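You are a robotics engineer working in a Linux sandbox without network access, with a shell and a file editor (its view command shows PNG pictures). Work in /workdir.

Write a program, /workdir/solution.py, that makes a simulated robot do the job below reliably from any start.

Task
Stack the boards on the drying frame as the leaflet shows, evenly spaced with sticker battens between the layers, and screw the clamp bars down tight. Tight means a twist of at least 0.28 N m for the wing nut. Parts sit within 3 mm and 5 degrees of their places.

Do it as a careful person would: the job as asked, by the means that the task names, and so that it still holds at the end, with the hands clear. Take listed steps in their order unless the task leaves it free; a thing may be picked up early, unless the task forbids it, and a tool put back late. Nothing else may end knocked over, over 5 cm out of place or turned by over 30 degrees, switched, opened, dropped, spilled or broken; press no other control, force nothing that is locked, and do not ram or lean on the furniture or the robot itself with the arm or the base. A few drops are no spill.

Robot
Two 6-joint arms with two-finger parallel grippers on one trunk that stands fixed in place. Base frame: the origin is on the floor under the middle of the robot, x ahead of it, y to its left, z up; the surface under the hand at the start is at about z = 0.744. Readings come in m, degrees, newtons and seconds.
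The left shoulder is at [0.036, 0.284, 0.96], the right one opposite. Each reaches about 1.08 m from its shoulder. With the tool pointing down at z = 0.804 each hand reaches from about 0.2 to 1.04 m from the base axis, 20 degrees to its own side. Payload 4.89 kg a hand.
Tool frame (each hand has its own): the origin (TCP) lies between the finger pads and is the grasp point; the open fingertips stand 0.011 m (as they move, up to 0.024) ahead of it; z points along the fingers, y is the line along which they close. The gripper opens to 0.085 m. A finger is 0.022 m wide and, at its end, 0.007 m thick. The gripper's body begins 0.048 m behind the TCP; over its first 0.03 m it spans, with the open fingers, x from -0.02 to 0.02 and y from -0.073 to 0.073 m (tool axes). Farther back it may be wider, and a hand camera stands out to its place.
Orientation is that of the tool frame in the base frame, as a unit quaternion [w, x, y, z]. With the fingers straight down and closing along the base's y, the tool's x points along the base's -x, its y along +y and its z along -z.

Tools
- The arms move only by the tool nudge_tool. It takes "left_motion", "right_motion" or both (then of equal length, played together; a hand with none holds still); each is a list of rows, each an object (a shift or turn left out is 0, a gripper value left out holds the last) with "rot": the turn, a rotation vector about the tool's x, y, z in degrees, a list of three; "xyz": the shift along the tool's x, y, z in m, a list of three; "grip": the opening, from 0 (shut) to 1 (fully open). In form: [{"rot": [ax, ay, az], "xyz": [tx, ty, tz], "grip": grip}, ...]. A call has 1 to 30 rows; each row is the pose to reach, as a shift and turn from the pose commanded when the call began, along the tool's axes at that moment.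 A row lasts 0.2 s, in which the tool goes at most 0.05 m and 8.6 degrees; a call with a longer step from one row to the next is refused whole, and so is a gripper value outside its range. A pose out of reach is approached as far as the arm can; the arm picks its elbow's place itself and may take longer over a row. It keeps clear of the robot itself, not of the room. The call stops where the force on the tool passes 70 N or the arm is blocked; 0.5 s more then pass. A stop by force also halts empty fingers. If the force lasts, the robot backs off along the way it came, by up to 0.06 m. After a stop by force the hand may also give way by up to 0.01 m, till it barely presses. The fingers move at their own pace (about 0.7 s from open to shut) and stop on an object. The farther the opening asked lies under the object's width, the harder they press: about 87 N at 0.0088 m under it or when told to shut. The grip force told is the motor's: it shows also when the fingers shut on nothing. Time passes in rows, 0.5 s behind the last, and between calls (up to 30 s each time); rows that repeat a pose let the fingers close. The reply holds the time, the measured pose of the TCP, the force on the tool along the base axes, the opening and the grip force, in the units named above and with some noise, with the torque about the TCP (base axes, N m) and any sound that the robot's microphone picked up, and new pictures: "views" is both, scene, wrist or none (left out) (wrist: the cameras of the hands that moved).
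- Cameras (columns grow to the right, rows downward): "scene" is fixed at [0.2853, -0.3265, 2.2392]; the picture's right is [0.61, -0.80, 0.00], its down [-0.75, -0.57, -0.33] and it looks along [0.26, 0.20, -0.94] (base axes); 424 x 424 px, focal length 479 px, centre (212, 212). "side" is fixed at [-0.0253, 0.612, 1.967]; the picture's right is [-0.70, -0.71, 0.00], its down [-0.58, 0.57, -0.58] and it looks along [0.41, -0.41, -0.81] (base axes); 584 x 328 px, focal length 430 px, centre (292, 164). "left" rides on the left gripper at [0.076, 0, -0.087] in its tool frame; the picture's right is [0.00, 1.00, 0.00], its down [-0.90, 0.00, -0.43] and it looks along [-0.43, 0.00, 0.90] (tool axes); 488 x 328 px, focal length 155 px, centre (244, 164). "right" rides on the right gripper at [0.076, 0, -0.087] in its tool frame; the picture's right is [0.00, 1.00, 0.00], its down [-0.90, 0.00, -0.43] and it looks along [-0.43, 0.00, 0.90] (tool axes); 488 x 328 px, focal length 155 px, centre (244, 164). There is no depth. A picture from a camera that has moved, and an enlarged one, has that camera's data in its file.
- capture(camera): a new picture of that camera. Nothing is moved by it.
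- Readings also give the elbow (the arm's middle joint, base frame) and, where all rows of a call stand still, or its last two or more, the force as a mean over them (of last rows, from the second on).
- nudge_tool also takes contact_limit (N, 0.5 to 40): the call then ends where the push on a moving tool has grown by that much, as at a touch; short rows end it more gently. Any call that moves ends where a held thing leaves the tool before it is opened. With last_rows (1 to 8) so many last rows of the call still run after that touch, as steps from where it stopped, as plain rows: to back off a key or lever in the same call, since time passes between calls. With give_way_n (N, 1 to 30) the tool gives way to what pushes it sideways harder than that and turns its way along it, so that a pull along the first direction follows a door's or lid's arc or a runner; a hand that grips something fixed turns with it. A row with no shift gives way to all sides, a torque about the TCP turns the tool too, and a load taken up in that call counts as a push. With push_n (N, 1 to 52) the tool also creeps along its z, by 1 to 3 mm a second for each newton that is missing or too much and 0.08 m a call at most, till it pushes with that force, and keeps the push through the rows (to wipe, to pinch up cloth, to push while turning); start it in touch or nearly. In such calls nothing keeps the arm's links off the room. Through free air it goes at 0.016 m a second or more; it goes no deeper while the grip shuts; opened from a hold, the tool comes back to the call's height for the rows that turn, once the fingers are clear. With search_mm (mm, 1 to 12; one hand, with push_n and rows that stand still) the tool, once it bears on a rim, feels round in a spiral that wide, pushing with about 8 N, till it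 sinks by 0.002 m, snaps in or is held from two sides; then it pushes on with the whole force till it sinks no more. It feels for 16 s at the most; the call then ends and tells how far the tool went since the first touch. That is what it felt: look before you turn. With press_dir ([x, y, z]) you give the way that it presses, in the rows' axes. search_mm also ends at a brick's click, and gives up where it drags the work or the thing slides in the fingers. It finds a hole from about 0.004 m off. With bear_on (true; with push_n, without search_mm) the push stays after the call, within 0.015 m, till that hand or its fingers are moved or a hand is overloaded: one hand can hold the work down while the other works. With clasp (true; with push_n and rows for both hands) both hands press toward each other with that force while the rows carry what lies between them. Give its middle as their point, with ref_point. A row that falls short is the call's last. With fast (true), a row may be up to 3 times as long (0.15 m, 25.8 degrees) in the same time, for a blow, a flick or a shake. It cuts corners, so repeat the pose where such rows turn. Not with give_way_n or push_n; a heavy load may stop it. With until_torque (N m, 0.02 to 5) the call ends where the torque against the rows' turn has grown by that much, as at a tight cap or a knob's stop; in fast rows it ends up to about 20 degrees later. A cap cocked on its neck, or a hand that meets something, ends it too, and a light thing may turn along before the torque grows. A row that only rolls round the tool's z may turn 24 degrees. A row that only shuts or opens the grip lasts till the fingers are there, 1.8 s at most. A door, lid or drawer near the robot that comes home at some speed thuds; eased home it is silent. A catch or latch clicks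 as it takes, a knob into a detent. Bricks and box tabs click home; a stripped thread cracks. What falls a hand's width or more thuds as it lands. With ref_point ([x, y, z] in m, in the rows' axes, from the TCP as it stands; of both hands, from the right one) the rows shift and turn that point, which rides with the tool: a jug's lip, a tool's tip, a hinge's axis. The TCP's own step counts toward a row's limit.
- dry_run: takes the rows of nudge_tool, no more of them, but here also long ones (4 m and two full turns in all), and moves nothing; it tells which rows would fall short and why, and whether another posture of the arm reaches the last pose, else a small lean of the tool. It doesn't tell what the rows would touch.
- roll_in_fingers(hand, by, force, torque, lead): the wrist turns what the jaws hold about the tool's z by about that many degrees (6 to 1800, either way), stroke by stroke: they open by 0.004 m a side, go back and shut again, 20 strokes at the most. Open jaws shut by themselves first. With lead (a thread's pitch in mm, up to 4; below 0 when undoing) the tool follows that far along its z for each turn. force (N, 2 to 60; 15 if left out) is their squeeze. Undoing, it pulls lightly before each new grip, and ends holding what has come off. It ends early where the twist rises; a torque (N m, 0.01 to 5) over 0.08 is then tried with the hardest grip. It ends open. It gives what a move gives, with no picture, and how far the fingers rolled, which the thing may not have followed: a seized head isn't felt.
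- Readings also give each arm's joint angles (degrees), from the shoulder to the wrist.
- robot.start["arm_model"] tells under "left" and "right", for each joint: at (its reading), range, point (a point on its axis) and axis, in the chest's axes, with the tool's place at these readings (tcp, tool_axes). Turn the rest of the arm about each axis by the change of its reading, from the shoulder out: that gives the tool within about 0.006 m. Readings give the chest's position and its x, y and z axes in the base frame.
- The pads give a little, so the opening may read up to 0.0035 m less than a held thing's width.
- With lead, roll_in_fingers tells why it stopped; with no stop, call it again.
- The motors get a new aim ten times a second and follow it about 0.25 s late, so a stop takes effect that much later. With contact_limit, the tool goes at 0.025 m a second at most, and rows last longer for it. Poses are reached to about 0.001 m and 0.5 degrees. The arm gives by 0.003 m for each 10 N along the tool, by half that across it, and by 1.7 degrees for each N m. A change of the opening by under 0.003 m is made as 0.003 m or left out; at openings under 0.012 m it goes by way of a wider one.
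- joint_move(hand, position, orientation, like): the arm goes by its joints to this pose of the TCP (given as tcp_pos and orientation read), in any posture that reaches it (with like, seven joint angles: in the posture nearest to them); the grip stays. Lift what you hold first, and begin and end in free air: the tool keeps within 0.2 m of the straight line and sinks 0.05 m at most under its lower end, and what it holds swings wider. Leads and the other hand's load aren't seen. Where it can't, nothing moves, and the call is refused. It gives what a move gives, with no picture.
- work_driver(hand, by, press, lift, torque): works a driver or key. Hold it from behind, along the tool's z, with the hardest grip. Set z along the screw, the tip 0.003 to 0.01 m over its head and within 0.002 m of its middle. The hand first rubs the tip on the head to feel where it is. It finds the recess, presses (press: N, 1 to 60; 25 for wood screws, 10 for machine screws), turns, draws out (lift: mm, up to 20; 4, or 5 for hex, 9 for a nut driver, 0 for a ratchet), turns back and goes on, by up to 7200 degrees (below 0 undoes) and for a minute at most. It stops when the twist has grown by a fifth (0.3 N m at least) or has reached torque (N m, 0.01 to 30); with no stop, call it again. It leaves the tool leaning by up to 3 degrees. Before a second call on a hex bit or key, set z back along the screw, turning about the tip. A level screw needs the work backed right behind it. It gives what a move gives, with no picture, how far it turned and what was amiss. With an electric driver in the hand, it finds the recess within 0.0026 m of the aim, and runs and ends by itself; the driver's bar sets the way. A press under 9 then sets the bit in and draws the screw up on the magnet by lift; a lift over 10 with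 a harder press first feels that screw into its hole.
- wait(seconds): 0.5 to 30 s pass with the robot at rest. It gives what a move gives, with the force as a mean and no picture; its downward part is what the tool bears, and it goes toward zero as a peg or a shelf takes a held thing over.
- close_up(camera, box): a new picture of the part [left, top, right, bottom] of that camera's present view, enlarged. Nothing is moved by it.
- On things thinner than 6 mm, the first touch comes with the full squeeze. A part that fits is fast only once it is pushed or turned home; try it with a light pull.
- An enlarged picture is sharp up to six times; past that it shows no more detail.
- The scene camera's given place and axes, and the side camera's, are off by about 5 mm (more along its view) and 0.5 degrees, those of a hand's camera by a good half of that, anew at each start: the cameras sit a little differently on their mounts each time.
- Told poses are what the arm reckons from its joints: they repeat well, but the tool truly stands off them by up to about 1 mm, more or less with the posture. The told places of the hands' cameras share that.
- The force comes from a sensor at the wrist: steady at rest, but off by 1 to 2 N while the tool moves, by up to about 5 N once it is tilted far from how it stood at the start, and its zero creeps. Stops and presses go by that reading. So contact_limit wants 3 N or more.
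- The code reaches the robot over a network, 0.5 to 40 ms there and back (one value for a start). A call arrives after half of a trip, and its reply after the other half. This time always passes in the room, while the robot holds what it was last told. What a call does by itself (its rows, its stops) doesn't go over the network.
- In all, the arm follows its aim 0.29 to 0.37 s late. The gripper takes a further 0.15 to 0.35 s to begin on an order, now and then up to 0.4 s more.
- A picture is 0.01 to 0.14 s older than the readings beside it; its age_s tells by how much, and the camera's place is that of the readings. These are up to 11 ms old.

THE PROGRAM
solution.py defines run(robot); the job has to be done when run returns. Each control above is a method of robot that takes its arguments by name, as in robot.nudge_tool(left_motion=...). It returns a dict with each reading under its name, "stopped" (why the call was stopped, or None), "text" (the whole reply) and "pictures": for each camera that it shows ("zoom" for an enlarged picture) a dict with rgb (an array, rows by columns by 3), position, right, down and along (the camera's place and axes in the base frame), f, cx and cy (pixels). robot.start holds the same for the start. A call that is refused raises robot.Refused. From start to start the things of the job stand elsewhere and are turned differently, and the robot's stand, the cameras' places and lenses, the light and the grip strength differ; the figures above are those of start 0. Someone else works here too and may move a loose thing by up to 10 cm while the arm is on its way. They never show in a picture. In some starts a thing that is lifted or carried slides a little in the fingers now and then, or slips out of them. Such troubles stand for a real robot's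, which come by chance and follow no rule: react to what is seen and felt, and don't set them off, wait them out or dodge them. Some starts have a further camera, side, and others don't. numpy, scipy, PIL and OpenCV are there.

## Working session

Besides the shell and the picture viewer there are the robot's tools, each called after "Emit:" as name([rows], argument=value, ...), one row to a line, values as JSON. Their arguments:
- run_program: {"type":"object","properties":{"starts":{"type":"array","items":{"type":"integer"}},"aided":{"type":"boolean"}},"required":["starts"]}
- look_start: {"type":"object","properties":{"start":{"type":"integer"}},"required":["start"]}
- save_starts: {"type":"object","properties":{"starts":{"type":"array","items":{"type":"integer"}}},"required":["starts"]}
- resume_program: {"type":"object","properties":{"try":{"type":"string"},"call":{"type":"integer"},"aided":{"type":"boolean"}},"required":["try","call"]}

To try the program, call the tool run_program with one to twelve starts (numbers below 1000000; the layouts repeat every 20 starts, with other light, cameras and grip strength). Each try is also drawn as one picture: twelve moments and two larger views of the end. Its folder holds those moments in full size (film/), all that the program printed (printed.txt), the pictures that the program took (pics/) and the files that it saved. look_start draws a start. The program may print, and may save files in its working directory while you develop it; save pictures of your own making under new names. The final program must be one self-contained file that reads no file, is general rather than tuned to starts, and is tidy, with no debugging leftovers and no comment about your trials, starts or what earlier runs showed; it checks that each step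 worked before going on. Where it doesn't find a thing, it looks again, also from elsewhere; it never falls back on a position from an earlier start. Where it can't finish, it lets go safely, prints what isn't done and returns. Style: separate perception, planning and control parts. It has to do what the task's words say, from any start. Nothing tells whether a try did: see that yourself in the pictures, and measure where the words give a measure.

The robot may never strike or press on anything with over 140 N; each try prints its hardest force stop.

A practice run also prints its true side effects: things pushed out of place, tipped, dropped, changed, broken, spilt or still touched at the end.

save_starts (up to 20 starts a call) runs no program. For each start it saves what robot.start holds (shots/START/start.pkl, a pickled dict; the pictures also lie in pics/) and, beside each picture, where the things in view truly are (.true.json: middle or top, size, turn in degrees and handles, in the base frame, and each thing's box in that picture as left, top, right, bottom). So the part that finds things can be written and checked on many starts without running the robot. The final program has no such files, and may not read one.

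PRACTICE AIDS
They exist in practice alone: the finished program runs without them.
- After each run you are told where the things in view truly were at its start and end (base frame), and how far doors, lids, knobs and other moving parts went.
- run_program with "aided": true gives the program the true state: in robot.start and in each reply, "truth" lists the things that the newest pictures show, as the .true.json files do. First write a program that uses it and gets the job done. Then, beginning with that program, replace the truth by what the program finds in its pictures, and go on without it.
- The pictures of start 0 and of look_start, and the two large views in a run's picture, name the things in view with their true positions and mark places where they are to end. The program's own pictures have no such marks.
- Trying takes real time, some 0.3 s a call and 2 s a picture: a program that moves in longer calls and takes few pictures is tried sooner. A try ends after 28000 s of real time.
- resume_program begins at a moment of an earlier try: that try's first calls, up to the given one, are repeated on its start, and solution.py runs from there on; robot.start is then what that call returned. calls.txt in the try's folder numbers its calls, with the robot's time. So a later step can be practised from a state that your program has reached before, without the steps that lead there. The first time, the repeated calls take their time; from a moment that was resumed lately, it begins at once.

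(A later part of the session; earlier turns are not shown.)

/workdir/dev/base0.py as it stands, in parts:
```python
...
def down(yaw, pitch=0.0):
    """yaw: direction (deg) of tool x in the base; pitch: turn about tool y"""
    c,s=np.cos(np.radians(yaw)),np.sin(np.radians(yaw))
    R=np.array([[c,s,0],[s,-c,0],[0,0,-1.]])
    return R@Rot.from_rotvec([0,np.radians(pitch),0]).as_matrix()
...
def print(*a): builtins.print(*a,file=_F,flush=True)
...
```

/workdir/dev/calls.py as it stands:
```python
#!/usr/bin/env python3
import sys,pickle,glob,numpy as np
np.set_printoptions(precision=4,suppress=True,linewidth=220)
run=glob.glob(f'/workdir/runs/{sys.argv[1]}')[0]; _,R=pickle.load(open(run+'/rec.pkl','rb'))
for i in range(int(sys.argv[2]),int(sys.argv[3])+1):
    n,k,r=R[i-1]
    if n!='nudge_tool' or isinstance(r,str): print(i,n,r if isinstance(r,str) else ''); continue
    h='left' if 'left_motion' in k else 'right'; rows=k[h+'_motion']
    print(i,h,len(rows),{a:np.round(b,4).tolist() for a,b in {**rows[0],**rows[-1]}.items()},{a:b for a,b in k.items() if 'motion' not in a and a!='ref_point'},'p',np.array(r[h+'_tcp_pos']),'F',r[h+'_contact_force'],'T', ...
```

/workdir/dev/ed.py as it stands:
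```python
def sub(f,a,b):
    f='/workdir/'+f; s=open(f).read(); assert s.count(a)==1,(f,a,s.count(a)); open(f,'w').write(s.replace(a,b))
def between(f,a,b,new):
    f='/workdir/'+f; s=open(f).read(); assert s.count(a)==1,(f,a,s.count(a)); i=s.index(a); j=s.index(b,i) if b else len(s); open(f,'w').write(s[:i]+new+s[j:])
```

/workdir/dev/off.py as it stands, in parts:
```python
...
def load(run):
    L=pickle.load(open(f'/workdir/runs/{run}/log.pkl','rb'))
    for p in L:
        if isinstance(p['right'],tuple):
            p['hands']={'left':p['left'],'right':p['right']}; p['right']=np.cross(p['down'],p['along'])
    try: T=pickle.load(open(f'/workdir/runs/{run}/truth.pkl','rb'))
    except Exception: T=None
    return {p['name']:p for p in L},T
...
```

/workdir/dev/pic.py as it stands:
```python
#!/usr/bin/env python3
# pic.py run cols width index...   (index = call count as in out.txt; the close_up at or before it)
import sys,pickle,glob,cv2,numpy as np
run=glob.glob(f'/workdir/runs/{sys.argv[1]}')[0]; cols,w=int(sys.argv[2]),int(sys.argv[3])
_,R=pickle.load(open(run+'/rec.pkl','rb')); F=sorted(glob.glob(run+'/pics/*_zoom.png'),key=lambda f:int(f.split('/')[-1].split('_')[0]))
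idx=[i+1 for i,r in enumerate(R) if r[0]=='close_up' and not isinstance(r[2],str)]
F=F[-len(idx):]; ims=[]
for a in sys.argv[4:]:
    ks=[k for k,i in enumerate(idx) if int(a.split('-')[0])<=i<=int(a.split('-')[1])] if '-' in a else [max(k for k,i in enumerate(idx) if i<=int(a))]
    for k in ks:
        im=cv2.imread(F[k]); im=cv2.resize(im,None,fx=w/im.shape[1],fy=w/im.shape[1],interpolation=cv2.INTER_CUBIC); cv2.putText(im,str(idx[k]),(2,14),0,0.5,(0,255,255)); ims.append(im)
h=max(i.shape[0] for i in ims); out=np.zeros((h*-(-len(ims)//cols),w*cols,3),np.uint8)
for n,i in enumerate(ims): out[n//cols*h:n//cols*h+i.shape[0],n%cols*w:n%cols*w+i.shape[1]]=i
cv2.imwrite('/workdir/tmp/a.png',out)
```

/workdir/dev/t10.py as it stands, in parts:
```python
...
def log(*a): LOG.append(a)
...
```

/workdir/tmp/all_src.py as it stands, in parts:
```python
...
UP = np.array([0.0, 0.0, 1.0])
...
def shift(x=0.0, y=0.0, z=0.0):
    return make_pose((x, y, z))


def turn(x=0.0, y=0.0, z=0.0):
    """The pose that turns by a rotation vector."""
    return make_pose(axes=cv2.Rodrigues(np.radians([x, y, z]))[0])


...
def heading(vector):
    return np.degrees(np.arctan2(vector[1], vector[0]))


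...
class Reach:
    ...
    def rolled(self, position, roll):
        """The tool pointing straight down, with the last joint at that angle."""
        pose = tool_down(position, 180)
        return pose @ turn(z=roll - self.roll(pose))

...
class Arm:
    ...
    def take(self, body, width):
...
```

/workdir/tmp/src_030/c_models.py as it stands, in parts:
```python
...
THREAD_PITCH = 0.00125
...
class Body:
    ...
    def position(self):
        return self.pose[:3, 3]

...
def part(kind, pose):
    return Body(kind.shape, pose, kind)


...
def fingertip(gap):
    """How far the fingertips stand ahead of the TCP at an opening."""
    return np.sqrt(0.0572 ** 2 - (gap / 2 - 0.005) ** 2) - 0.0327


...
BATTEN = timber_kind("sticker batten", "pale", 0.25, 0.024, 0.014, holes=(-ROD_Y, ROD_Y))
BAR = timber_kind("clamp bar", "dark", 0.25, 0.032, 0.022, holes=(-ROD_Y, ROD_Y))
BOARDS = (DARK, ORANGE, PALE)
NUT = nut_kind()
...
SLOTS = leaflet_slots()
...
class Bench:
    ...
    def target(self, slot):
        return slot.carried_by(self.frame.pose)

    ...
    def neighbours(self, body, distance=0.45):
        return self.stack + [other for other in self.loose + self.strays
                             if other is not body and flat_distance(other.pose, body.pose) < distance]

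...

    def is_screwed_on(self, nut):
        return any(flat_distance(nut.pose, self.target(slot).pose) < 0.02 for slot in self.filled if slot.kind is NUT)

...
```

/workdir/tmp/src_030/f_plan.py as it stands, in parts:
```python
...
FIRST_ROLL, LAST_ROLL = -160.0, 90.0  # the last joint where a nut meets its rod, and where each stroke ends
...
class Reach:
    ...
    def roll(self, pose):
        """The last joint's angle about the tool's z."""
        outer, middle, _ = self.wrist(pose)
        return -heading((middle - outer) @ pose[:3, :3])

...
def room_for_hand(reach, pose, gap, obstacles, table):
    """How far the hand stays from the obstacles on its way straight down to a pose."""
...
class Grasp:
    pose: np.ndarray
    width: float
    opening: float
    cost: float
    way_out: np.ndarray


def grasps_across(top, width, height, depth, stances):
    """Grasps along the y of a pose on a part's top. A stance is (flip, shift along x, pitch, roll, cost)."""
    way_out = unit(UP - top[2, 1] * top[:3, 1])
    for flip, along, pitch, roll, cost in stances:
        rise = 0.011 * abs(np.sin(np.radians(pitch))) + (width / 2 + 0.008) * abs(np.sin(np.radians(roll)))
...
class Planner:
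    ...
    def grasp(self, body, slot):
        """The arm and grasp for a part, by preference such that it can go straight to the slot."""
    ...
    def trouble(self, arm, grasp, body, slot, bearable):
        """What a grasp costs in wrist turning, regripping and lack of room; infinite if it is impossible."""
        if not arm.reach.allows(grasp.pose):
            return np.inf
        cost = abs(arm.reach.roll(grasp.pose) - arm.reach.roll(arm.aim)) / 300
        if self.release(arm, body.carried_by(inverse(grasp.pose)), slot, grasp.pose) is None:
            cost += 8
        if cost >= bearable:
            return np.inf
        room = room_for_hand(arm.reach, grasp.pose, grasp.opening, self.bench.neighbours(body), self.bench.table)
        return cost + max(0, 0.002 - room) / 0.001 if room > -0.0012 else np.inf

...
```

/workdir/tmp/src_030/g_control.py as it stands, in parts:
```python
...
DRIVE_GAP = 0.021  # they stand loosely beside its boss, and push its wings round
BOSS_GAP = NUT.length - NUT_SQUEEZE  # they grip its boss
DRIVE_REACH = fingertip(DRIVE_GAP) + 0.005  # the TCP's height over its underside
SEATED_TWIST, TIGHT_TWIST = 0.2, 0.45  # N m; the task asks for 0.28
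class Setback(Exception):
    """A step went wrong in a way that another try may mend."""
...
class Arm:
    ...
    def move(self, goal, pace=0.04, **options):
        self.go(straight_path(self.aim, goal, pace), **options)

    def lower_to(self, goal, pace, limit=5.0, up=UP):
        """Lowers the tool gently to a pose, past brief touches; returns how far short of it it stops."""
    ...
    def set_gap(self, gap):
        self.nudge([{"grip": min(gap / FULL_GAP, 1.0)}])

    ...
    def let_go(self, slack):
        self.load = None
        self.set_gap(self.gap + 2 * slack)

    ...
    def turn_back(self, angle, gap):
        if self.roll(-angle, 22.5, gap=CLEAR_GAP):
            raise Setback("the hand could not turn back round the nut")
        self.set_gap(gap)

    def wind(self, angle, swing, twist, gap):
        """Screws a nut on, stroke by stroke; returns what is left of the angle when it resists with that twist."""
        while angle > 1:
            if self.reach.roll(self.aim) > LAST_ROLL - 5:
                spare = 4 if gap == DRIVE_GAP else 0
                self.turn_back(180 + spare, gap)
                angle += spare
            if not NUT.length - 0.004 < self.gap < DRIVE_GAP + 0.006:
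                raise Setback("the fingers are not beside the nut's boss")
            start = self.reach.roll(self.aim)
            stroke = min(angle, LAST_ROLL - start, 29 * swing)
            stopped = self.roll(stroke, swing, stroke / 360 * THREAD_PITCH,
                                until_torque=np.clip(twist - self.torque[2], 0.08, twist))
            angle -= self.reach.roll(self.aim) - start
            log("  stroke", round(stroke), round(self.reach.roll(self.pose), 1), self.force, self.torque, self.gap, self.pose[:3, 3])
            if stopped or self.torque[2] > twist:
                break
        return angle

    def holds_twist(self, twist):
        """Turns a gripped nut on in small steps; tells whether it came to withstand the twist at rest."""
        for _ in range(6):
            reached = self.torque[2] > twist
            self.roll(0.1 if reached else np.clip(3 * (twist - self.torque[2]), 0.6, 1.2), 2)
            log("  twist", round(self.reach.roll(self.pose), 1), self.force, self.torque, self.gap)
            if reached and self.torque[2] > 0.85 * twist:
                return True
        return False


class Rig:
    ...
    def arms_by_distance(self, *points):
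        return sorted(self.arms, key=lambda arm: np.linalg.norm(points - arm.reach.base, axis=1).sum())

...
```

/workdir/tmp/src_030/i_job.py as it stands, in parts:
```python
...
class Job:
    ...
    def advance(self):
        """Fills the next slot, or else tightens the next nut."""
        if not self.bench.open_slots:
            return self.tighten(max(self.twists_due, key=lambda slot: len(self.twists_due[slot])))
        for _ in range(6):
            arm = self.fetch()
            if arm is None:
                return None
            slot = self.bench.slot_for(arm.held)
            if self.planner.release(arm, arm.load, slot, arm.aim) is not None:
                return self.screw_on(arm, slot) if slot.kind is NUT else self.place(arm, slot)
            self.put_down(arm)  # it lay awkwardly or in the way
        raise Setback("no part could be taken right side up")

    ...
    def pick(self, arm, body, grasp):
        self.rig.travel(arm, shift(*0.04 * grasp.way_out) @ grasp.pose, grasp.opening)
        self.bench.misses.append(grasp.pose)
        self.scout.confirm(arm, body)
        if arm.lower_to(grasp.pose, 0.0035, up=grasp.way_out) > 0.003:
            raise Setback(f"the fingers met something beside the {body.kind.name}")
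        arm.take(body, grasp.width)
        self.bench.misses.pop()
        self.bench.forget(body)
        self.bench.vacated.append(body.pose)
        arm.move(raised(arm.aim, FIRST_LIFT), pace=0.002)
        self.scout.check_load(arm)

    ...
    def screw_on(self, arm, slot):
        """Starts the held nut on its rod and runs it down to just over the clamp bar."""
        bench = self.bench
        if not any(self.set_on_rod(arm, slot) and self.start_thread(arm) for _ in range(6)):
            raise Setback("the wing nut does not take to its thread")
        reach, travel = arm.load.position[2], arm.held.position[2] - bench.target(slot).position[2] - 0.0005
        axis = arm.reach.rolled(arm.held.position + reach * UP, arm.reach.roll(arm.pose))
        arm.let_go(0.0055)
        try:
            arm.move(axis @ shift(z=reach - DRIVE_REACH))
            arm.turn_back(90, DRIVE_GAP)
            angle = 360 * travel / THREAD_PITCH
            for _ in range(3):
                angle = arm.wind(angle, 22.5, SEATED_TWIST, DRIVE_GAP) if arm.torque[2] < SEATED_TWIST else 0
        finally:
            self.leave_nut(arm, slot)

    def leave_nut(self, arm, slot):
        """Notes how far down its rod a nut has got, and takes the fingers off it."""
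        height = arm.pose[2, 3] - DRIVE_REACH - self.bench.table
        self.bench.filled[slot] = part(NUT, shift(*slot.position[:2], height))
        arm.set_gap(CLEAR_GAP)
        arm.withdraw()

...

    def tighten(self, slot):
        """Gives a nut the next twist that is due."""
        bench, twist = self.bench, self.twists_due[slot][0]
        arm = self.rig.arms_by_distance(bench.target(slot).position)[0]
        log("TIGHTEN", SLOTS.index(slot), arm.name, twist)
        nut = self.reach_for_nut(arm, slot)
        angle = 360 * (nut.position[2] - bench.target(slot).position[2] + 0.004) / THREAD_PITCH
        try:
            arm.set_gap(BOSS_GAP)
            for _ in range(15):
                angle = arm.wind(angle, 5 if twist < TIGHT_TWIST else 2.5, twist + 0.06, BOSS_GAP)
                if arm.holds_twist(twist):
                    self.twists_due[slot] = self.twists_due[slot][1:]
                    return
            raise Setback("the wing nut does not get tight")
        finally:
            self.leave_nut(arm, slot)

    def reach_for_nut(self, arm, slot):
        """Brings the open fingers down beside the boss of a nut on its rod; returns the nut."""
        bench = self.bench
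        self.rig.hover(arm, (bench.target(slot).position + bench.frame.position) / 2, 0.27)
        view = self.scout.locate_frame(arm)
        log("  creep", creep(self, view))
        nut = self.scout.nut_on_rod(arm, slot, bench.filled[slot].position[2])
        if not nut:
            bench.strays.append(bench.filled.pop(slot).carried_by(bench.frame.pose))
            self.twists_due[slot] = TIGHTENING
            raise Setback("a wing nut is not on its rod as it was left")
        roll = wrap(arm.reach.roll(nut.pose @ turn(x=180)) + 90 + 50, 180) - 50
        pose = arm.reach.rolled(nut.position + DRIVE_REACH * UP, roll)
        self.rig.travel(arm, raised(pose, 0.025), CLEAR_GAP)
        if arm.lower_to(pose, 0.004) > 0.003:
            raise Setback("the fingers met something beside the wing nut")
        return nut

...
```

```bash
cd /workdir && cat > tmp/e1.py <<'EOF'
import sys; sys.path.insert(0,'dev')
from ed import *
between('src/g_control.py','    def wind(self','    def holds_twist','''    def wind(self, angle, swing, gap, twist, peak):
        """Screws a nut on till it resists with a twist, or a peak within a stroke; returns the angle that is left."""
        while angle > 1:
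            if self.reach.roll(self.aim) > LAST_ROLL - 5:
                spare = 4 if gap == DRIVE_GAP else 0
                self.turn_back(180 + spare, gap)
                angle += spare
            if not NUT.length - 0.004 < self.gap < DRIVE_GAP + 0.006:
                raise Setback("the fingers are not beside the nut's boss")
            start = self.reach.roll(self.aim)
            stroke = min(angle, LAST_ROLL - start, 22 * swing)
            stopped = self.roll(stroke, swing, stroke / 360 * THREAD_PITCH,
                                until_torque=np.clip(peak - self.torque[2], 0.08, peak))
            angle -= self.reach.roll(self.aim) - start
            log("  stroke", round(stroke), round(self.reach.roll(self.pose), 1), self.force, self.torque, self.gap, self.pose[:3, 3])
            if stopped or self.torque[2] > twist:
                break
        return angle

''')
sub('src/i_job.py','''                angle = arm.wind(angle, 22.5, SEATED_TWIST, DRIVE_GAP) if arm.torque[2] < SEATED_TWIST else 0
''','''                if arm.torque[2] < SEATED_TWIST:
                    angle = arm.wind(angle, 22.5, DRIVE_GAP, SEATED_TWIST, SEATED_TWIST)
''')
sub('src/i_job.py','''            for _ in range(15):
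                angle = arm.wind(angle, 5 if twist < TIGHT_TWIST else 2.5, twist + 0.06, BOSS_GAP)
''','''            for _ in range(20):
                angle = arm.wind(angle, 2 if twist < TIGHT_TWIST else 1, BOSS_GAP, twist, twist + 0.25)
''')
sub('src/f_plan.py','''    cost: float
    way_out: np.ndarray
''','''    cost: float
    way_out: np.ndarray

    @property
    def deepest(self):
        """The pose in which the open fingertips are as far ahead as they get in closing."""
        return self.pose @ shift(z=fingertip(self.width) - fingertip(self.opening))
''')
sub('src/f_plan.py','''        room = room_for_hand(arm.reach, grasp.pose, grasp.opening, self.bench.neighbours(body), self.bench.table)
''','''        pose = grasp.pose if body.kind is NUT else grasp.deepest
        room = room_for_hand(arm.reach, pose, grasp.opening, self.bench.neighbours(body), self.bench.table)
''')
sub('src/c_models.py','''    def is_screwed_on(self''','''    def suspect_missing(self, pose):
        """Takes timber that is unaccounted for to lie near a pose."""
        known, wanted = ([body.kind for body in bodies] for bodies in (self.stack + self.loose + self.strays, SLOTS))
        self.strays += [part(kind, shift(*pose[:2, 3], self.table) @ turn(z=heading(pose[:, 0])))
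                        for kind in BOARDS + (BATTEN, BAR) if known.count(kind) < wanted.count(kind)]

    def is_screwed_on(self''')
sub('src/i_job.py','''        if arm.lower_to(grasp.pose, 0.0035, up=grasp.way_out) > 0.003:
''','''        if arm.lower_to(grasp.pose, 0.0035, up=grasp.way_out) > 0.003:
            self.bench.suspect_missing(grasp.pose)
''')
EOF
python3 tmp/e1.py && sed -n '/^class Body/,/def /p' src/c_models.py | head -20; dev/build.sh; python3 dev/t10.py | grep "^1[469]\|^5\|^6\|^9" | cut -c1-150; grep -n "SETBACK\|DROPPED\|GIVEUP" runs/030_start110/out.txt | sed 's/  */ /g' | cut -c1-130
```

```text
class Body:
    shape: Shape
    pose: np.ndarray
    kind: Kind = None

    @property
    def position(self):
5 0 2 0 3 4(0.05,0,0) 3 0 0 0 0 0 0 0 1 0 8>0 9>9>0 5 9>0  t=4
6 3(0.06,28,5) 4(0.05,0,2) 0 0 1 3(0.05,0,0) 0 0 0 0 0 0 0 0 0 8>0 12>10>0 0 14>10>0  t=5
9 2 0 1 5(0.03,0,0) 0 5(0.05,0,1) 3 0 1 0 0 0 0 0 0 0 22>9>0 17>10>0 9>0  t=8
14 0 0 0 0 0 1 1 0 10(0.05,13,-1) 0 0 0 0 0 0 16>10>0 2 9>0 9>9>5  t=9
16 0 0 0 0 0 1 0 0 0 1 0 0 0 0 7(0.02,13,3) 8>0 8>0 9>14>5 0  t=3
19 0 0 0 4(0.05,0,-1) 6(0.02,0,0) 3(0.05,5,2) 0 1 0 0 0 0 0 1 0 9>9>0 0 9>0 8>5  t=5
153:[329 606s] SETBACK the pale board slipped out of the fingers [0.7085 0.1682 0.9712]
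154:[329 606s] DROPPED [0.6975 0.1199 0.943 ]
212:[434 768s] SETBACK the clamp bar slipped out of the fingers [ 0.5967 -0.0472 0.9278]
213:[434 768s] DROPPED [ 0.5719 -0.0425 0.8969]
302:[614 1099s] SETBACK the wing nut slipped out of the fingers [ 0.469 -0.021 0.9209]
303:[614 1099s] DROPPED [ 0.4681 -0.0215 0.8905]
361:[745 1354s] SETBACK the wing nut slipped out of the fingers [0.5039 0.3678 0.9518]
362:[745 1354s] DROPPED [0.5038 0.3712 0.9308]
466:[959 1924s] SETBACK the fingers are not beside the nut's boss [ 0.4708 -0.0221 0.9433]
471:[963 1928s] SETBACK a wing nut is not on its rod as it was left [0.5312 0.0221 1.082 ]
486:[1027 2143s] GIVEUP no wing nut was found that the fingers can get at
```

```bash
cd /workdir && cat > tmp/e1.py <<'EOF'
import sys; sys.path.insert(0,'dev')
from ed import *
between('src/i_job.py','        if arm.lower_to(grasp.pose, 0.0035','        self.bench.misses.pop()','''        try:
            if arm.lower_to(grasp.pose, 0.0035, up=grasp.way_out) > 0.003:
                raise Setback(f"the fingers met something beside the {body.kind.name}")
            arm.take(body, grasp.width)
        except Setback:
            self.bench.suspect_missing(grasp.pose)
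            raise
''')
EOF
python3 tmp/e1.py; sed -n '212,262p' runs/030_start110/out.txt | grep -v "would fall\|load \|still there" | sed 's/np.float64//g; s/  */ /g' | cut -c1-150; echo ...; sed -n '296,312p' runs/030_start110/out.txt | sed 's/np.float64//g; s/  */ /g' | cut -c1-150; echo ...;  sed -n '440,475p' runs/030_start110/out.txt | sed 's/np.float64//g; s/  */ /g' | cut -c1-150
```

```text
[434 768s] SETBACK the clamp bar slipped out of the fingers [ 0.5967 -0.0472 0.9278]
[434 768s] DROPPED [ 0.5719 -0.0425 0.8969]
[441 781s] fallen clamp bar 0.36 0.35 0.36 [ 0.5719 -0.0452 0.1673] [-0.0108 0.0054 0.9999]
[441 781s] fallen clamp bar 0.54 0.45 0.53 [ 0.5726 -0.0388 0.1099] [-0.0306 0.9966 0.0758]
[441 781s] fallen clamp bar 0.89 0.94 0.9 [ 0.5724 -0.043 0.1388] [-0.0016 -0.0017 1. ]
[441 781s] TRACED clamp bar (array([ 0.5724, -0.043 , 0.1388]), array([-0.0016, -0.0017, 1. ]))
[443 788s] frame 0.87 0.82 [-0.2 0.3 0. ]mm [ 0. 0. -0.01]deg
[443 788s] RESULT pale board 1.0 1.0 [-0.3 0.2 0. ]mm [0. 0. 0.04]deg 0.87
[443 788s] RESULT pale board 1.0 1.0 [0.1 0. 0. ]mm [ 0. 0. -0.06]deg 0.87
[443 788s] RESULT pale board 0.98 1.0 [-0.3 0.1 0. ]mm [ 0. 0. -0.22]deg 0.87
[443 788s] SLOT 13 clamp bar
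[445 788s] grasp 0.02 right [-0.025 0. 0.0304] [-0.0019 -0.0014 -1. ] 0.046 room 0.0087 roll 37
[456 802s] seat 0.0003 [-0.2 -0.4 -1.3] [ 0.04 -0.03 0.02] [ 0.1 0.5 -0.3]mm [-0.01 0.09 0.08]deg
[461 809s] frame 0.83 0.84 [ 0.2 -0.2 0. ]mm [0. 0. 0.]deg
[461 809s] RESULT pale board 1.0 1.0 [-0.2 -0. 0. ]mm [0. 0. 0.01]deg 0.87
[461 809s] RESULT pale board 1.0 1.0 [ 0.1 -0. 0. ]mm [ 0. 0. -0.1]deg 0.87
[461 809s] RESULT pale board 0.97 1.0 [-0.3 0. 0. ]mm [ 0. 0. -0.23]deg 0.87
[461 809s] RESULT clamp bar 0.76 0.78 [ 0.2 -0.1 0. ]mm [ 0. 0. -0.19]deg 0.95
[461 809s] SLOT 14 clamp bar
[463 814s] inspect clamp bar [ 0.7547 -0.2793 0.7367] -> [ 0.7547 -0.2795 0.7367] 77.1 0.47 True
[464 814s] grasp 0.01 right [0.025 0. 0.0304] [ 0. -0. -1.] 0.046 room 0.0098 roll 105
[475 830s] frame 0.83 0.82 [-0.2 0.2 0. ]mm [ 0. 0. -0.01]deg
[482 841s] seat 0.0002 [-0.5 -0.1 -1.5] [ 0. -0.03 -0.01] [-0.7 -0. -0.2]mm [ 0.14 -0.2 -0. ]deg
[487 849s] frame 0.88 0.84 [0.2 0. 0. ]mm [ 0. 0. -0.04]deg
[487 849s] RESULT pale board 1.0 1.0 [-0.3 0. 0. ]mm [0. 0. 0.03]deg 0.73
[487 849s] RESULT pale board 1.0 1.0 [-0. -0.2 0. ]mm [ 0. 0. -0.01]deg 0.73
[487 849s] RESULT pale board 0.97 1.0 [-0.4 0.1 0. ]mm [ 0. 0. -0.19]deg 0.73
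[487 849s] RESULT clamp bar 0.85 0.81 [-0.1 -0.1 0. ]mm [ 0. 0. -0.11]deg 0.95
[487 849s] RESULT clamp bar 0.89 0.89 [-0.6 0.5 0. ]mm [ 0. 0. -0.01]deg 0.95
[487 849s] SLOT 15 wing nut
[495 873s] rolls [(1.0, 0.95), (0.88, 0.81), (0.99, 0.69), (0.96, 0.7), (0.58, 0.63)]
[495 873s] nut (1.0, array([0.4177, 0.1606, 0.7458]), array([-1., -0., 0.]), '[ 0. -0.3 -0. ]mm [-0.7 0. 0. ]deg')
[496 873s] grasp 8.44 left [-0.0175 0. 0.0211] [ 0.3393 0.0428 -0.9397] 0.0562 room 0.0054 roll -31
[505 888s] put down [0.5026 0.3657 0.7367] [-0.1502 -0.7686 -0.6218] -33
[509 897s] down -0.0 [ 2.1 -3. 1.8]
[511 900s] SLOT 15 wing nut
[516 912s] nut (0.99, array([0.5032, 0.3662, 0.7475]), array([0., 0., 1.]), '[-0.1 0.1 0. ]mm [0. 0. 0.19]deg')
[518 912s] grasp 0.23 left [0. 0. 0.0305] [-0. 0. -1.] 0.0562 room 0.0118 roll -68
...
[602 1080s] still there 0.94 0.89 [ 0.6 -0.4 -0.9]mm [0. 0. 0.]deg
[606 1087s] load 0.92 1.0 [ 0.5 -0.3 0.2]mm [ 0.31 -0.49 0.02]deg gap 0.0422
[608 1088s] load 0.97 0.98 [-0.3 -0. -0.4]mm [-0.07 0.01 0.05]deg gap 0.0422
[610 1093s] load 0.98 0.99 [0.4 0.5 0. ]mm [-0.58 -0. -0.35]deg gap 0.0422
[611 1093s] rod 0.95 [-0.7 0. 0. ]mm [0. 0. 0.]deg
[614 1099s] INJECTED
[614 1099s] SETBACK the wing nut slipped out of the fingers [ 0.469 -0.021 0.9209]
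[614 1099s] DROPPED [ 0.4681 -0.0215 0.8905]
[617 1107s] frame 0.81 0.79 [0. 0.5 0. ]mm [ 0. 0. -0.05]deg
[618 1107s] nut on rod 0.97 [-1. 0.2 0.3]mm [ 0. 0. 111.97]deg
[618 1107s] SLOT 17 wing nut
[627 1135s] rolls [(0.98, 0.95), (0.97, 0.78), (0.99, 0.74), (0.73, 0.68), (0.79, 0.74)]
[627 1135s] nut (0.98, array([0.3968, 0.0747, 0.7458]), array([-1., -0., 0.]), '[ 0. -0. 0.]mm [ 0.02 0. -0. ]deg')
[628 1135s] grasp 9.86 left [-0.0152 0. 0.0153] [-0. -0. -1.] 0.0562 room 0.001 roll 165
[630 1140s] still there 0.98 0.98 [ 1.8 0.2 -0.8]mm [0. 0. 0.]deg
[634 1147s] load 0.95 0.97 [ 0.2 0.2 -0.8]mm [ 0.23 -0.42 0.31]deg gap 0.0422
[636 1148s] load 0.99 1.0 [ 0. -0. 0.2]mm [-0.27 0.16 -1.01]deg gap 0.0422
...
[906 1752s] stroke 145 55.4 [-1.1 -2.8 2.9] [ 0. -0.06 0.04] 0.0163 [ 0.4704 -0.022 0.923 ]
[907 1754s] stroke 35 90.0 [-1.1 -1.4 2.5] [-0.01 -0.09 0.01] 0.0163 [ 0.4705 -0.0224 0.9231]
[910 1765s] stroke 145 54.9 [-0.2 -1.9 2.4] [ 0.04 -0.01 0.03] 0.0163 [ 0.4709 -0.0224 0.9228]
[911 1767s] stroke 35 90.3 [-1.4 -2. 3.4] [-0.02 -0.05 0.03] 0.0163 [ 0.47 -0.0225 0.9227]
[914 1779s] stroke 145 55.2 [-0.7 -2.8 2.9] [-0.03 -0.06 0.04] 0.0167 [ 0.4709 -0.0223 0.9228]
[915 1781s] stroke 35 89.8 [-1.5 -2.2 3. ] [ 0.05 -0.02 0.03] 0.0167 [ 0.47 -0.0225 0.9227]
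[918 1792s] stroke 145 54.7 [-0.9 -1.9 2.7] [ 0.03 -0.05 0.02] 0.0167 [ 0.4712 -0.023 0.922 ]
[919 1794s] stroke 35 90.1 [-1.2 -1.5 2.9] [ 0.07 -0.08 0.03] 0.0167 [ 0.4702 -0.0222 0.9219]
[922 1806s] stroke 145 55.0 [-1.8 -2.2 3.3] [0.02 0.03 0.03] 0.0167 [ 0.4707 -0.0223 0.9216]
[923 1808s] stroke 35 89.9 [-2.3 -2.2 3.3] [0.04 0.03 0.03] 0.0167 [ 0.4707 -0.0222 0.9217]
[926 1820s] stroke 145 55.1 [-1.9 -2.2 3.4] [ 0.08 -0.01 0.03] 0.0167 [ 0.4702 -0.0224 0.9209]
[927 1822s] stroke 35 90.0 [-0.6 -0.6 2.5] [ 0.04 -0.06 0.04] 0.0167 [ 0.4706 -0.0222 0.9206]
[930 1833s] stroke 145 54.9 [-1.3 -3.6 4. ] [0.05 0.01 0.03] 0.0167 [ 0.4706 -0.0229 0.9206]
[931 1835s] stroke 35 90.0 [-1.4 -2.8 3.6] [0. 0. 0.03] 0.0167 [ 0.4701 -0.0226 0.9204]
[934 1847s] stroke 145 55.0 [-0.8 -1.5 5.1] [0.12 0.07 0.03] 0.0167 [ 0.4705 -0.0219 0.9199]
[935 1849s] stroke 35 90.0 [-1.2 -1. 4.6] [ 0.1 -0.01 0.03] 0.0167 [ 0.4707 -0.022 0.92 ]
[938 1860s] stroke 145 55.0 [-1. -1.3 0.5] [ 0.08 -0.13 0.02] 0.0167 [ 0.4709 -0.0222 0.9185]
[939 1862s] stroke 35 90.0 [-0.2 -0.9 1.4] [0.05 0. 0.03] 0.0167 [ 0.471 -0.0221 0.918 ]
[942 1874s] stroke 145 54.9 [-1.3 -1.1 2.6] [ 0.06 -0.07 0.03] 0.0163 [ 0.4705 -0.0218 0.9179]
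[943 1876s] stroke 35 90.2 [-1.7 -0.9 3.1] [ 0.05 -0.06 0.03] 0.0163 [ 0.4706 -0.0221 0.9181]
[946 1887s] stroke 145 55.0 [-0.5 -0.9 2.2] [0.03 0. 0.03] 0.0167 [ 0.4708 -0.0222 0.9173]
[947 1889s] stroke 35 90.2 [-1.2 -0.6 2.4] [0.03 0. 0.01] 0.0167 [ 0.4704 -0.0222 0.918 ]
[950 1900s] stroke 145 55.0 [-0.4 -4.2 4.4] [-0.06 -0.04 0.05] 0.0167 [ 0.4712 -0.0227 0.9182]
[951 1902s] stroke 35 90.1 [-2.4 -2.4 5.8] [ 0. -0.02 0.05] 0.0167 [ 0.471 -0.0222 0.9178]
[954 1913s] stroke 145 55.4 [-1.5 -1.2 3.1] [0.14 0. 0.04] 0.0167 [ 0.4702 -0.0218 0.9159]
[955 1916s] stroke 35 90.2 [-1.4 -0.9 2.8] [ 0.07 -0.01 0.06] 0.0167 [ 0.4706 -0.0213 0.9168]
[959 1924s] SETBACK the fingers are not beside the nut's boss [ 0.4708 -0.0221 0.9433]
[959 1924s] TIGHTEN 16 right 0.2
[962 1928s] frame 0.48 0.78 [ 37.9 -10. 0. ]mm [ 0. 0. -4.64]deg
[962 1928s] creep [(1.5, -6.7, 1.2), (0.6, -5.0, 1.1), (-0.0, -1.0, -2.7)]
[963 1928s] nut on rod 0.33 [ 1.3 0.1 -0. ]mm [ 0. 0. 119.01]deg
[963 1928s] SETBACK a wing nut is not on its rod as it was left [0.5312 0.0221 1.082 ]
[968 1946s] frame 0.59 0.88 [-0.7 0.2 0. ]mm [ 0. 0. -0.3]deg
[969 1946s] nut on rod 0.27 [5.4 4.4 1.8]mm [ 0. 0. 85.31]deg
[973 1960s] rolls [(0.63, 0.48), (0.61, 0.53), (0.59, 0.53), (0.6, 0.5)]
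[973 1960s] nut (0.59, array([0.5986, 0.025 , 0.8705]), array([0., 0., 1.]), '[ 1.4 1.4 -5. ]mm [ 0. 0. -41.55]deg')
```

```bash
cd /workdir && python3 dev/calls.py 030_start110 948 959 | sed "s/'xyz'://; s/'rot'://" | cut -c1-230; grep -n "TIGHTEN" runs/030_start110/out.txt; python3 - <<'EOF'
import pickle
_,R=pickle.load(open('/workdir/runs/030_start110/rec.pkl','rb'))
for i in range(954,960):
    t=R[i-1][2]['text']
    print(i,[l for l in t.split('\n') if 'sound' in l.lower() or 'heard' in l.lower()])
EOF
python3 dev/pic.py 030_start110 2 560 962 963
```

```text
948 right 9 {'grip': 0.6376,  [0.0, 0.0, -180.0],  [0.0, 0.0, 0.0]} {} p [ 0.471  -0.0226  0.9164] F [0.1, -0.5, 0.8] T [0.02, -0.04, 0.01] gap 0.0547 0.0 
949 right 1 {'grip': 0.1435} {} p [ 0.4709 -0.0226  0.9169] F [-0.3, -0.5, 2.6] T [-0.01, 0.06, 0.02] gap 0.0167 40.1 
950 right 29 { [0.0, 0.0, 145.0],  [0.0, 0.0, 0.0005]} {'until_torque': np.float64(0.24000000000000002)} p [ 0.4712 -0.0227  0.9182] F [-0.4, -4.2, 4.4] T [-0.06, -0.04, 0.05] gap 0.0167 40.5 
951 right 7 { [0.0, 0.0, 35.0],  [0.0, 0.0, 0.0001]} {'until_torque': np.float64(0.21000000000000002)} p [ 0.471  -0.0222  0.9178] F [-2.4, -2.4, 5.8] T [0.0, -0.02, 0.05] gap 0.0167 40.2 
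952 right 9 {'grip': 0.6376,  [0.0, 0.0, -180.0],  [0.0, 0.0, 0.0]} {} p [ 0.4709 -0.0219  0.9163] F [0.1, -0.4, 0.5] T [0.08, -0.05, 0.02] gap 0.0547 0.9 
953 right 1 {'grip': 0.1435} {} p [ 0.4708 -0.0217  0.9167] F [-1.2, -0.8, 2.5] T [0.06, -0.02, 0.04] gap 0.0167 33.8 
954 right 29 { [0.0, 0.0, 145.0],  [0.0, 0.0, 0.0005]} {'until_torque': np.float64(0.22)} p [ 0.4702 -0.0218  0.9159] F [-1.5, -1.2, 3.1] T [0.14, 0.0, 0.04] gap 0.0167 33.6 
955 right 7 { [0.0, 0.0, 35.0],  [0.0, 0.0, 0.0001]} {'until_torque': np.float64(0.22)} p [ 0.4706 -0.0213  0.9168] F [-1.4, -0.9, 2.8] T [0.07, -0.01, 0.06] gap 0.0167 33.6 
956 right 9 {'grip': 0.6376,  [0.0, 0.0, -180.0],  [0.0, 0.0, 0.0]} {} p [ 0.4711 -0.0219  0.9151] F [0.2, 0.0, 0.0] T [0.02, -0.05, 0.0] gap 0.0547 0.9 
957 right 1 {'grip': 0.1435} {} p [ 0.471  -0.0219  0.9155] F [-0.3, -0.2, -0.5] T [0.03, -0.03, 0.0] gap 0.0119 0.1 
958 right 1 {'grip': 0.6376} {} p [ 0.4707 -0.0222  0.9155] F [-1.3, -1.9, -0.4] T [0.02, 0.02, 0.01] gap 0.0541 0.0 
959 right 4 { [0.0, 0.0, -0.028],  [0.0, 0.0, 0.0]} {} p [ 0.4708 -0.0221  0.9433] F [-0.2, -0.6, -0.6] T [0.06, -0.01, 0.01] gap 0.0541 0.0 
398:[827 1511s] TIGHTEN 15 right 0.2
418:[862 1610s] TIGHTEN 16 right 0.2
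467:[959 1924s] TIGHTEN 16 right 0.2
954 []
955 []
956 []
957 []
958 []
959 []
```

View /workdir/tmp/a.png

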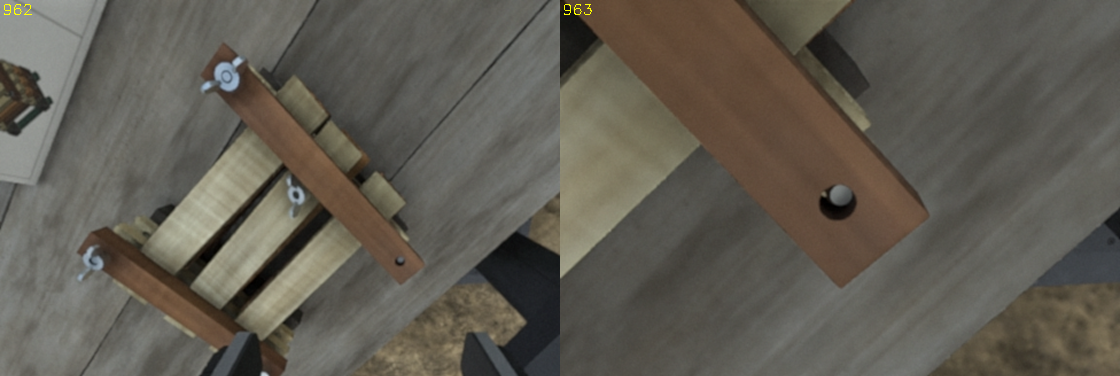

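```bash
cd /workdir && sed -n '398,439p' runs/030_start110/out.txt | sed 's/np.float64//g; s/  */ /g' | cut -c1-120 | awk 'NR<12 || NR>19'; grep -n "ROD_TOP\b.*=\|THREAD_PITCH.*=\|^ROD_" src/c_models.py | head -5; sed -n '/^def stack_slots/,/^SLOTS/p;' src/c_models.py
```

```text
[827 1511s] TIGHTEN 15 right 0.2
[831 1525s] frame 0.77 0.8 [-0.4 -0.4 0. ]mm [ 0. 0. -0.07]deg
[831 1525s] creep [(-1.0, 0.3, 0.2), (-0.7, -0.1, 0.1), (-1.0, 0.3, -0.2)]
[832 1525s] nut on rod 0.94 [-0.8 -1.1 0.4]mm [ 0. 0. -1.06]deg
[836 1537s] stroke 58 90.0 [-1.6 -1.2 -0.5] [ 0.02 -0.15 0.03] 0.018 [ 0.6751 -0.0635 0.9154]
[839 1549s] stroke 145 55.1 [-2.5 3.2 -0.4] [-0.05 -0.08 0.03] 0.018 [ 0.6744 -0.0614 0.9147]
[840 1551s] stroke 35 90.0 [-3. 2.3 -0.3] [ 0.06 -0.15 0.02] 0.018 [ 0.6748 -0.0612 0.9145]
[843 1562s] stroke 145 55.1 [-2.8 2.9 -0.2] [ 0.07 -0.13 0.04] 0.018 [ 0.6746 -0.0612 0.9142]
[844 1564s] stroke 35 90.1 [-1.9 4.8 -0.3] [ 0.04 -0.1 0.04] 0.018 [ 0.675 -0.0615 0.9141]
[847 1576s] stroke 145 55.2 [-0.1 -0.3 -0.4] [ 0.06 -0.02 0.05] 0.018 [ 0.675 -0.0622 0.9136]
[848 1578s] stroke 35 90.2 [ 1.3 2.8 -0.1] [0.06 0.01 0.06] 0.018 [ 0.6752 -0.0622 0.9135]
[860 1607s] twist -18.9 [-0.1 -0.9 -0.2] [ 0.09 -0.02 0.21] 0.0167
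[862 1610s] TIGHTEN 16 right 0.2
[865 1614s] frame 0.72 0.87 [-1.2 -1.2 0. ]mm [0. 0. 0.14]deg
[865 1614s] creep [(-0.3, 0.4, -0.1), (-0.2, 0.6, -0.0), (0.1, 0.9, -0.5)]
[866 1614s] nut on rod 0.82 [ 0.9 -1.9 8.4]mm [ 0. 0. 114.19]deg
[870 1631s] stroke 145 72.5 [ 0. -0.6 0.1] [0.03 0. 0.01] 0.018 [ 0.4704 -0.0223 0.9285]
[871 1632s] stroke 18 89.8 [-0.4 -0.4 0. ] [ 0. -0.04 0.01] 0.018 [ 0.4707 -0.0226 0.9284]
[874 1644s] stroke 145 54.9 [-0.5 -0.7 0.6] [ 0.06 -0.09 0.01] 0.018 [ 0.471 -0.0222 0.9275]
[875 1646s] stroke 35 90.2 [-0.3 -0.7 0.5] [0.08 0.01 0. ] 0.018 [ 0.4708 -0.0221 0.9273]
[878 1658s] stroke 145 55.0 [-1. -1.3 0.4] [ 0.09 -0.11 0.01] 0.018 [ 0.4706 -0.0224 0.927 ]
[879 1660s] stroke 35 90.2 [-1.4 -0.8 1.1] [ 0.09 -0.04 0.01] 0.018 [ 0.4703 -0.0219 0.9266]
[882 1672s] stroke 145 54.9 [-0.7 -0.2 0.5] [ 0.05 -0.07 0.01] 0.018 [ 0.4705 -0.0215 0.9262]
[883 1674s] stroke 35 89.9 [-0.7 -0.9 1.2] [ 0.04 -0.05 0.01] 0.018 [ 0.4706 -0.0227 0.9261]
[886 1686s] stroke 145 54.8 [-0.9 -1.6 1. ] [ 0.03 -0.06 0. ] 0.0177 [ 0.4709 -0.0224 0.9262]
[887 1688s] stroke 35 90.0 [-1.2 -0.4 1.2] [ 0.07 -0.12 0. ] 0.0177 [ 0.4705 -0.0218 0.9259]
[890 1699s] stroke 145 55.0 [-0.7 -2. 1.1] [ 0.06 -0.05 0.03] 0.0177 [ 0.4707 -0.0218 0.9257]
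[891 1701s] stroke 35 90.2 [-0.6 -1.2 0.9] [ 0.13 -0.02 0.02] 0.0173 [ 0.4706 -0.0219 0.9254]
[894 1712s] stroke 145 54.8 [-0.7 -1.9 1.2] [ 0.06 -0.04 0.02] 0.0163 [ 0.4711 -0.0218 0.9251]
[895 1714s] stroke 35 90.2 [-0.6 -0.7 1.4] [ 0.02 -0.08 0. ] 0.0163 [ 0.4708 -0.0217 0.9246]
[898 1726s] stroke 145 55.0 [-0.1 -2.4 2.2] [0.04 0.04 0.02] 0.0167 [ 0.4707 -0.0228 0.9242]
[899 1728s] stroke 35 90.1 [-1.3 -2.4 2.4] [ 0.02 -0.05 0.05] 0.0167 [ 0.4709 -0.0219 0.9243]
[902 1739s] stroke 145 54.7 [-0.4 -1.8 2.3] [ 0.08 -0.02 0.02] 0.0163 [ 0.4707 -0.0227 0.9237]
[903 1741s] stroke 35 90.1 [-0.7 -1.4 2.2] [0.08 0. 0.04] 0.0163 [ 0.4703 -0.0224 0.9234]
7:ROD_X, ROD_Y, ROD_TOP = 0.110, 0.105, 0.160  # in the frame's axes: x along the boards, z from the table
15:THREAD_PITCH = 0.00125
132:        prisms += [cylinder(0.004, (BEARER_TOP, ROD_TOP - 0.002), rod, count=12),
133:                   cylinder(0.003, (ROD_TOP - 0.002, ROD_TOP), rod, count=12)]
160:ROD_TIP = Shape([cylinder(0.004, (-0.008, -0.0025)), cylinder(0.003, (-0.0001, 0))], spacing=0.002)
```

```bash
cd /workdir && cat > tmp/e1.py <<'EOF'
import sys; sys.path.insert(0,'dev')
from ed import *
sub('src/i_job.py','''            return self.tighten(max(self.twists_due, key=lambda slot: len(self.twists_due[slot])))
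''','''            due = {slot: len(twists) for slot, twists in self.twists_due.items() if twists}
            return self.tighten(max(due, key=lambda slot: (self.bench.stands_high(slot), due[slot])))
''')
between('src/i_job.py','        reach, travel = arm.load.position[2]','    def leave_nut','''        nut, reach = arm.held, arm.load.position[2]
        axis = arm.reach.rolled(nut.position + reach * UP, arm.reach.roll(arm.pose))
        arm.let_go(0.0055)
        try:
            arm.move(axis @ shift(z=reach - DRIVE_REACH))
            arm.turn_back(90, DRIVE_GAP)
            arm.run_down(self.angle_to(slot, nut, 0.0005), DRIVE_GAP)
        finally:
            self.leave_nut(arm, slot)

    def angle_to(self, slot, nut, height):
        """How far a nut has to be turned to get down to a height over its slot."""
        return 360 * (nut.position[2] - self.bench.target(slot).position[2] - height) / THREAD_PITCH

''')
sub('src/i_job.py','''        """Starts the held nut on its rod and runs it down to just over the clamp bar."""
        bench = self.bench
''','''        """Starts the held nut on its rod and runs it down to just over the clamp bar."""
''')
between('src/i_job.py','    def tighten(self','    def reach_for_nut','''    def tighten(self, slot):
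        """Gives a nut the next twist that is due; one that was left high on its rod is only run down."""
        bench, twist = self.bench, self.twists_due[slot][0]
        arm = self.rig.arms_by_distance(bench.target(slot).position)[0]
        log("TIGHTEN", SLOTS.index(slot), arm.name, twist)
        nut = self.reach_for_nut(arm, slot)
        try:
            arm.set_gap(BOSS_GAP)
            if bench.stands_high(slot):
                arm.run_down(self.angle_to(slot, nut, 0.0005), BOSS_GAP)
            else:
                arm.screw_down(self.angle_to(slot, nut, -0.004), twist)
                self.twists_due[slot] = self.twists_due[slot][1:]
        finally:
            self.leave_nut(arm, slot)

''')
sub('src/g_control.py','''    def holds_twist(self''','''    def run_down(self, angle, gap):
        for _ in range(3):
            if self.torque[2] < SEATED_TWIST:
                angle = self.wind(angle, 22.5, gap, SEATED_TWIST, SEATED_TWIST)

    def screw_down(self, angle, twist):
        """Turns a gripped nut on, by that angle at most, till it withstands the twist."""
        for _ in range(20):
            angle = self.wind(angle, 2 if twist < TIGHT_TWIST else 1, BOSS_GAP, twist, twist + 0.25)
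            if self.holds_twist(twist):
                return
        raise Setback("the wing nut does not get tight")

    def holds_twist(self''')
sub('src/c_models.py','''    def is_screwed_on(self''','''    def stands_high(self, slot):
        return self.filled[slot].position[2] > slot.position[2] + 0.003

    def is_screwed_on(self''')
EOF
python3 tmp/e1.py; grep -n "SETBACK\|DROPPED\|GIVEUP\|INJECT" runs/030_start111/out.txt | sed 's/  */ /g' | cut -c1-130 | tail -12
```

```text
212:[398 718s] INJECTED
213:[398 718s] SETBACK the sticker batten slipped out of the fingers [ 0.505 -0.1321 0.8602]
214:[398 718s] DROPPED [ 0.5289 -0.1342 0.8335]
266:[492 872s] INJECTED
267:[492 872s] SETBACK the pale board slipped out of the fingers [ 0.4804 -0.4127 0.956 ]
268:[492 872s] DROPPED [ 0.4808 -0.3627 0.9273]
381:[724 1286s] INJECTED
382:[724 1286s] SETBACK the wing nut slipped out of the fingers [ 0.3633 -0.2852 0.9577]
383:[724 1286s] DROPPED [ 0.363 -0.285 0.9269]
461:[930 1747s] SETBACK the wing nut is no longer where it was [ 0.8836 -0.1788 0.8162]
464:[931 1748s] SETBACK stopped in row 3 (right hand): the held thing left the tool; the commanded pose is now the measured one [ 
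472:[980 1920s] GIVEUP no wing nut was found that the fingers can get at
```

```bash
cd /workdir && sed -n '383,392p;440,472p' runs/030_start111/out.txt | sed 's/np.float64//g; s/  */ /g' | cut -c1-190 | grep -v stroke;  python3 dev/calls.py 030_start111 929 934 | sed "s/'xyz'://; s/'rot'://" | cut -c1-230; python3 dev/pic.py 030_start111 4 330 920-930
```

```text
[724 1286s] DROPPED [ 0.363 -0.285 0.9269]
[724 1286s] SLOT 16 wing nut
[729 1293s] nut (0.12, array([ 0.3665, -0.2857, 0.7485]), array([0., 0., 1.]), '[ 9.1 -0.7 14.3]mm [-15.68 -89. 15.68]deg')
[735 1308s] rolls [(0.97, 0.92), (0.88, 0.7), (0.98, 0.7), (0.97, 0.61), (0.59, 0.59)]
[735 1308s] nut (0.97, array([ 0.3238, -0.0593, 0.7468]), array([-1., -0., 0.]), '[ 0. -0. -0.1]mm [-0.14 -0. 0. ]deg')
[736 1308s] grasp 8.06 right [-0.0175 0. 0.0211] [ 0.0257 0.3411 -0.9397] 0.0562 room 0.0054 roll -59
[738 1312s] still there 0.96 1.0 [ 1.1 0.6 -1. ]mm [0. 0. 0.]deg
[742 1318s] load 0.97 0.98 [ 0.1 0.2 -0.2]mm [ 0.41 -0.27 0.04]deg gap 0.042
[744 1320s] load 0.96 1.0 [-0.1 -0.2 -0.4]mm [0.33 0.13 0.12]deg gap 0.042
[745 1320s] put down [ 0.3574 -0.294 0.7377] [ 0.3275 -0.7082 -0.6254] -76
[854 1530s] load 0.99 1.0 [0.1 0.5 0.4]mm [-0.25 0.17 0.17]deg gap 0.042
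[854 1530s] tilt [0.101 0.2737]
[855 1537s] started [-1.1 -0.6 4.3] [0.19 0.03 0.01] [0.6509 0.0769 0.9251]
[856 1539s] pulled [-0.3 -1.5 -5.7] [ 0.21 -0.02 -0.02] [0.6509 0.0769 0.9251]
[891 1615s] SLOT 18 wing nut
[896 1626s] nut (0.66, array([0.8673, 0.0862, 0.7485]), array([0., 0., 1.]), '[ 9.1 -5. 7.7]mm [-55.3 -77.14 55.3 ]deg')
[900 1635s] nut None
[920 1716s] nut (0.0, array([ 0.6054, -0.1048, 0.7485]), array([0., 0., 1.]), '[10.8 6.4 8.5]mm [-150.7 -24.19 78.45]deg')
[927 1741s] nut (0.78, array([ 0.887 , -0.1803, 0.7485]), array([0., 0., 1.]), '[ 6.2 -8.4 15.1]mm [-102.59 -87.62 53.4 ]deg')
[928 1741s] grasp 0.24 right [0. 0. 0.0305] [ 0. 0. -1.] 0.0562 room 0.0118 roll 15
[930 1747s] still there 0.28 0.42 [-1.3 -1. 0. ]mm [0. 0. 0.]deg
[930 1747s] SETBACK the wing nut is no longer where it was [ 0.8836 -0.1788 0.8162]
[930 1747s] SLOT 18 wing nut
[931 1748s] ~ stopped in row 3 (right hand): the held thing left the tool; the commanded pose is now the measured one
[931 1748s] SETBACK stopped in row 3 (right hand): the held thing left the tool; the commanded pose is now the measured one [ 0.8866 -0.1807 0.8952]
[931 1748s] SLOT 18 wing nut
[936 1760s] nut (0.36, array([ 0.8804, -0.1712, 0.7468]), array([-1., -0., 0.]), '[ 17.5 -12.9 9.1]mm [-112.67 26.31 112.67]deg')
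[943 1784s] nut (0.54, array([ 0.6103, -0.1176, 0.7452]), array([-0.8192, 0. , -0.5736]), '[ -0.5 -15.6 0.7]mm [-60.17 -0. -42.13]deg')
[947 1792s] nut None
[949 1795s] nut (0.16, array([ 0.3899, -0.1438, 0.7468]), array([-1., 0., 0.]), '[-7.6 -2.5 19. ]mm [-94.25 -26. -29.72]deg')
[965 1858s] nut None
[972 1882s] nut None
[980 1920s] GIVEUP no wing nut was found that the fingers can get at
929 right 18 { [0.0145, -0.0001, 0.1634],  [-0.0018, -0.0245, 72.5863], 'grip': 0.6612} {} p [ 0.8836 -0.1788  0.8162] F [-14.6, -0.4, 19.4] T [-0.03, 0.1, -0.16] gap 0.0555 6.4 
930 close_up 
931 right 18 { [-0.0161, 0.0216, -0.1423],  [-0.0413, -0.0268, -74.1272]} {} p [ 0.8866 -0.1807  0.8952] F [-1.0, -0.6, 0.6] T [0.07, -0.14, -0.03] gap 0.0564 0.0 stopped in row 3 (right hand):
932 right 16 { [-0.0132, 0.0232, -0.0624],  [0.1033, 0.0669, -74.0077]} {} p [ 0.9027 -0.1595  0.9579] F [-0.9, -1.2, 0.2] T [0.15, -0.14, -0.03] gap 0.0564 0.1 
933 right 1 {'grip': 1.0} {} p [ 0.9034 -0.1601  0.9578] F [-0.6, -0.6, 0.2] T [0.07, -0.09, -0.03] gap 0.0853 0.1 
934 close_up 
```

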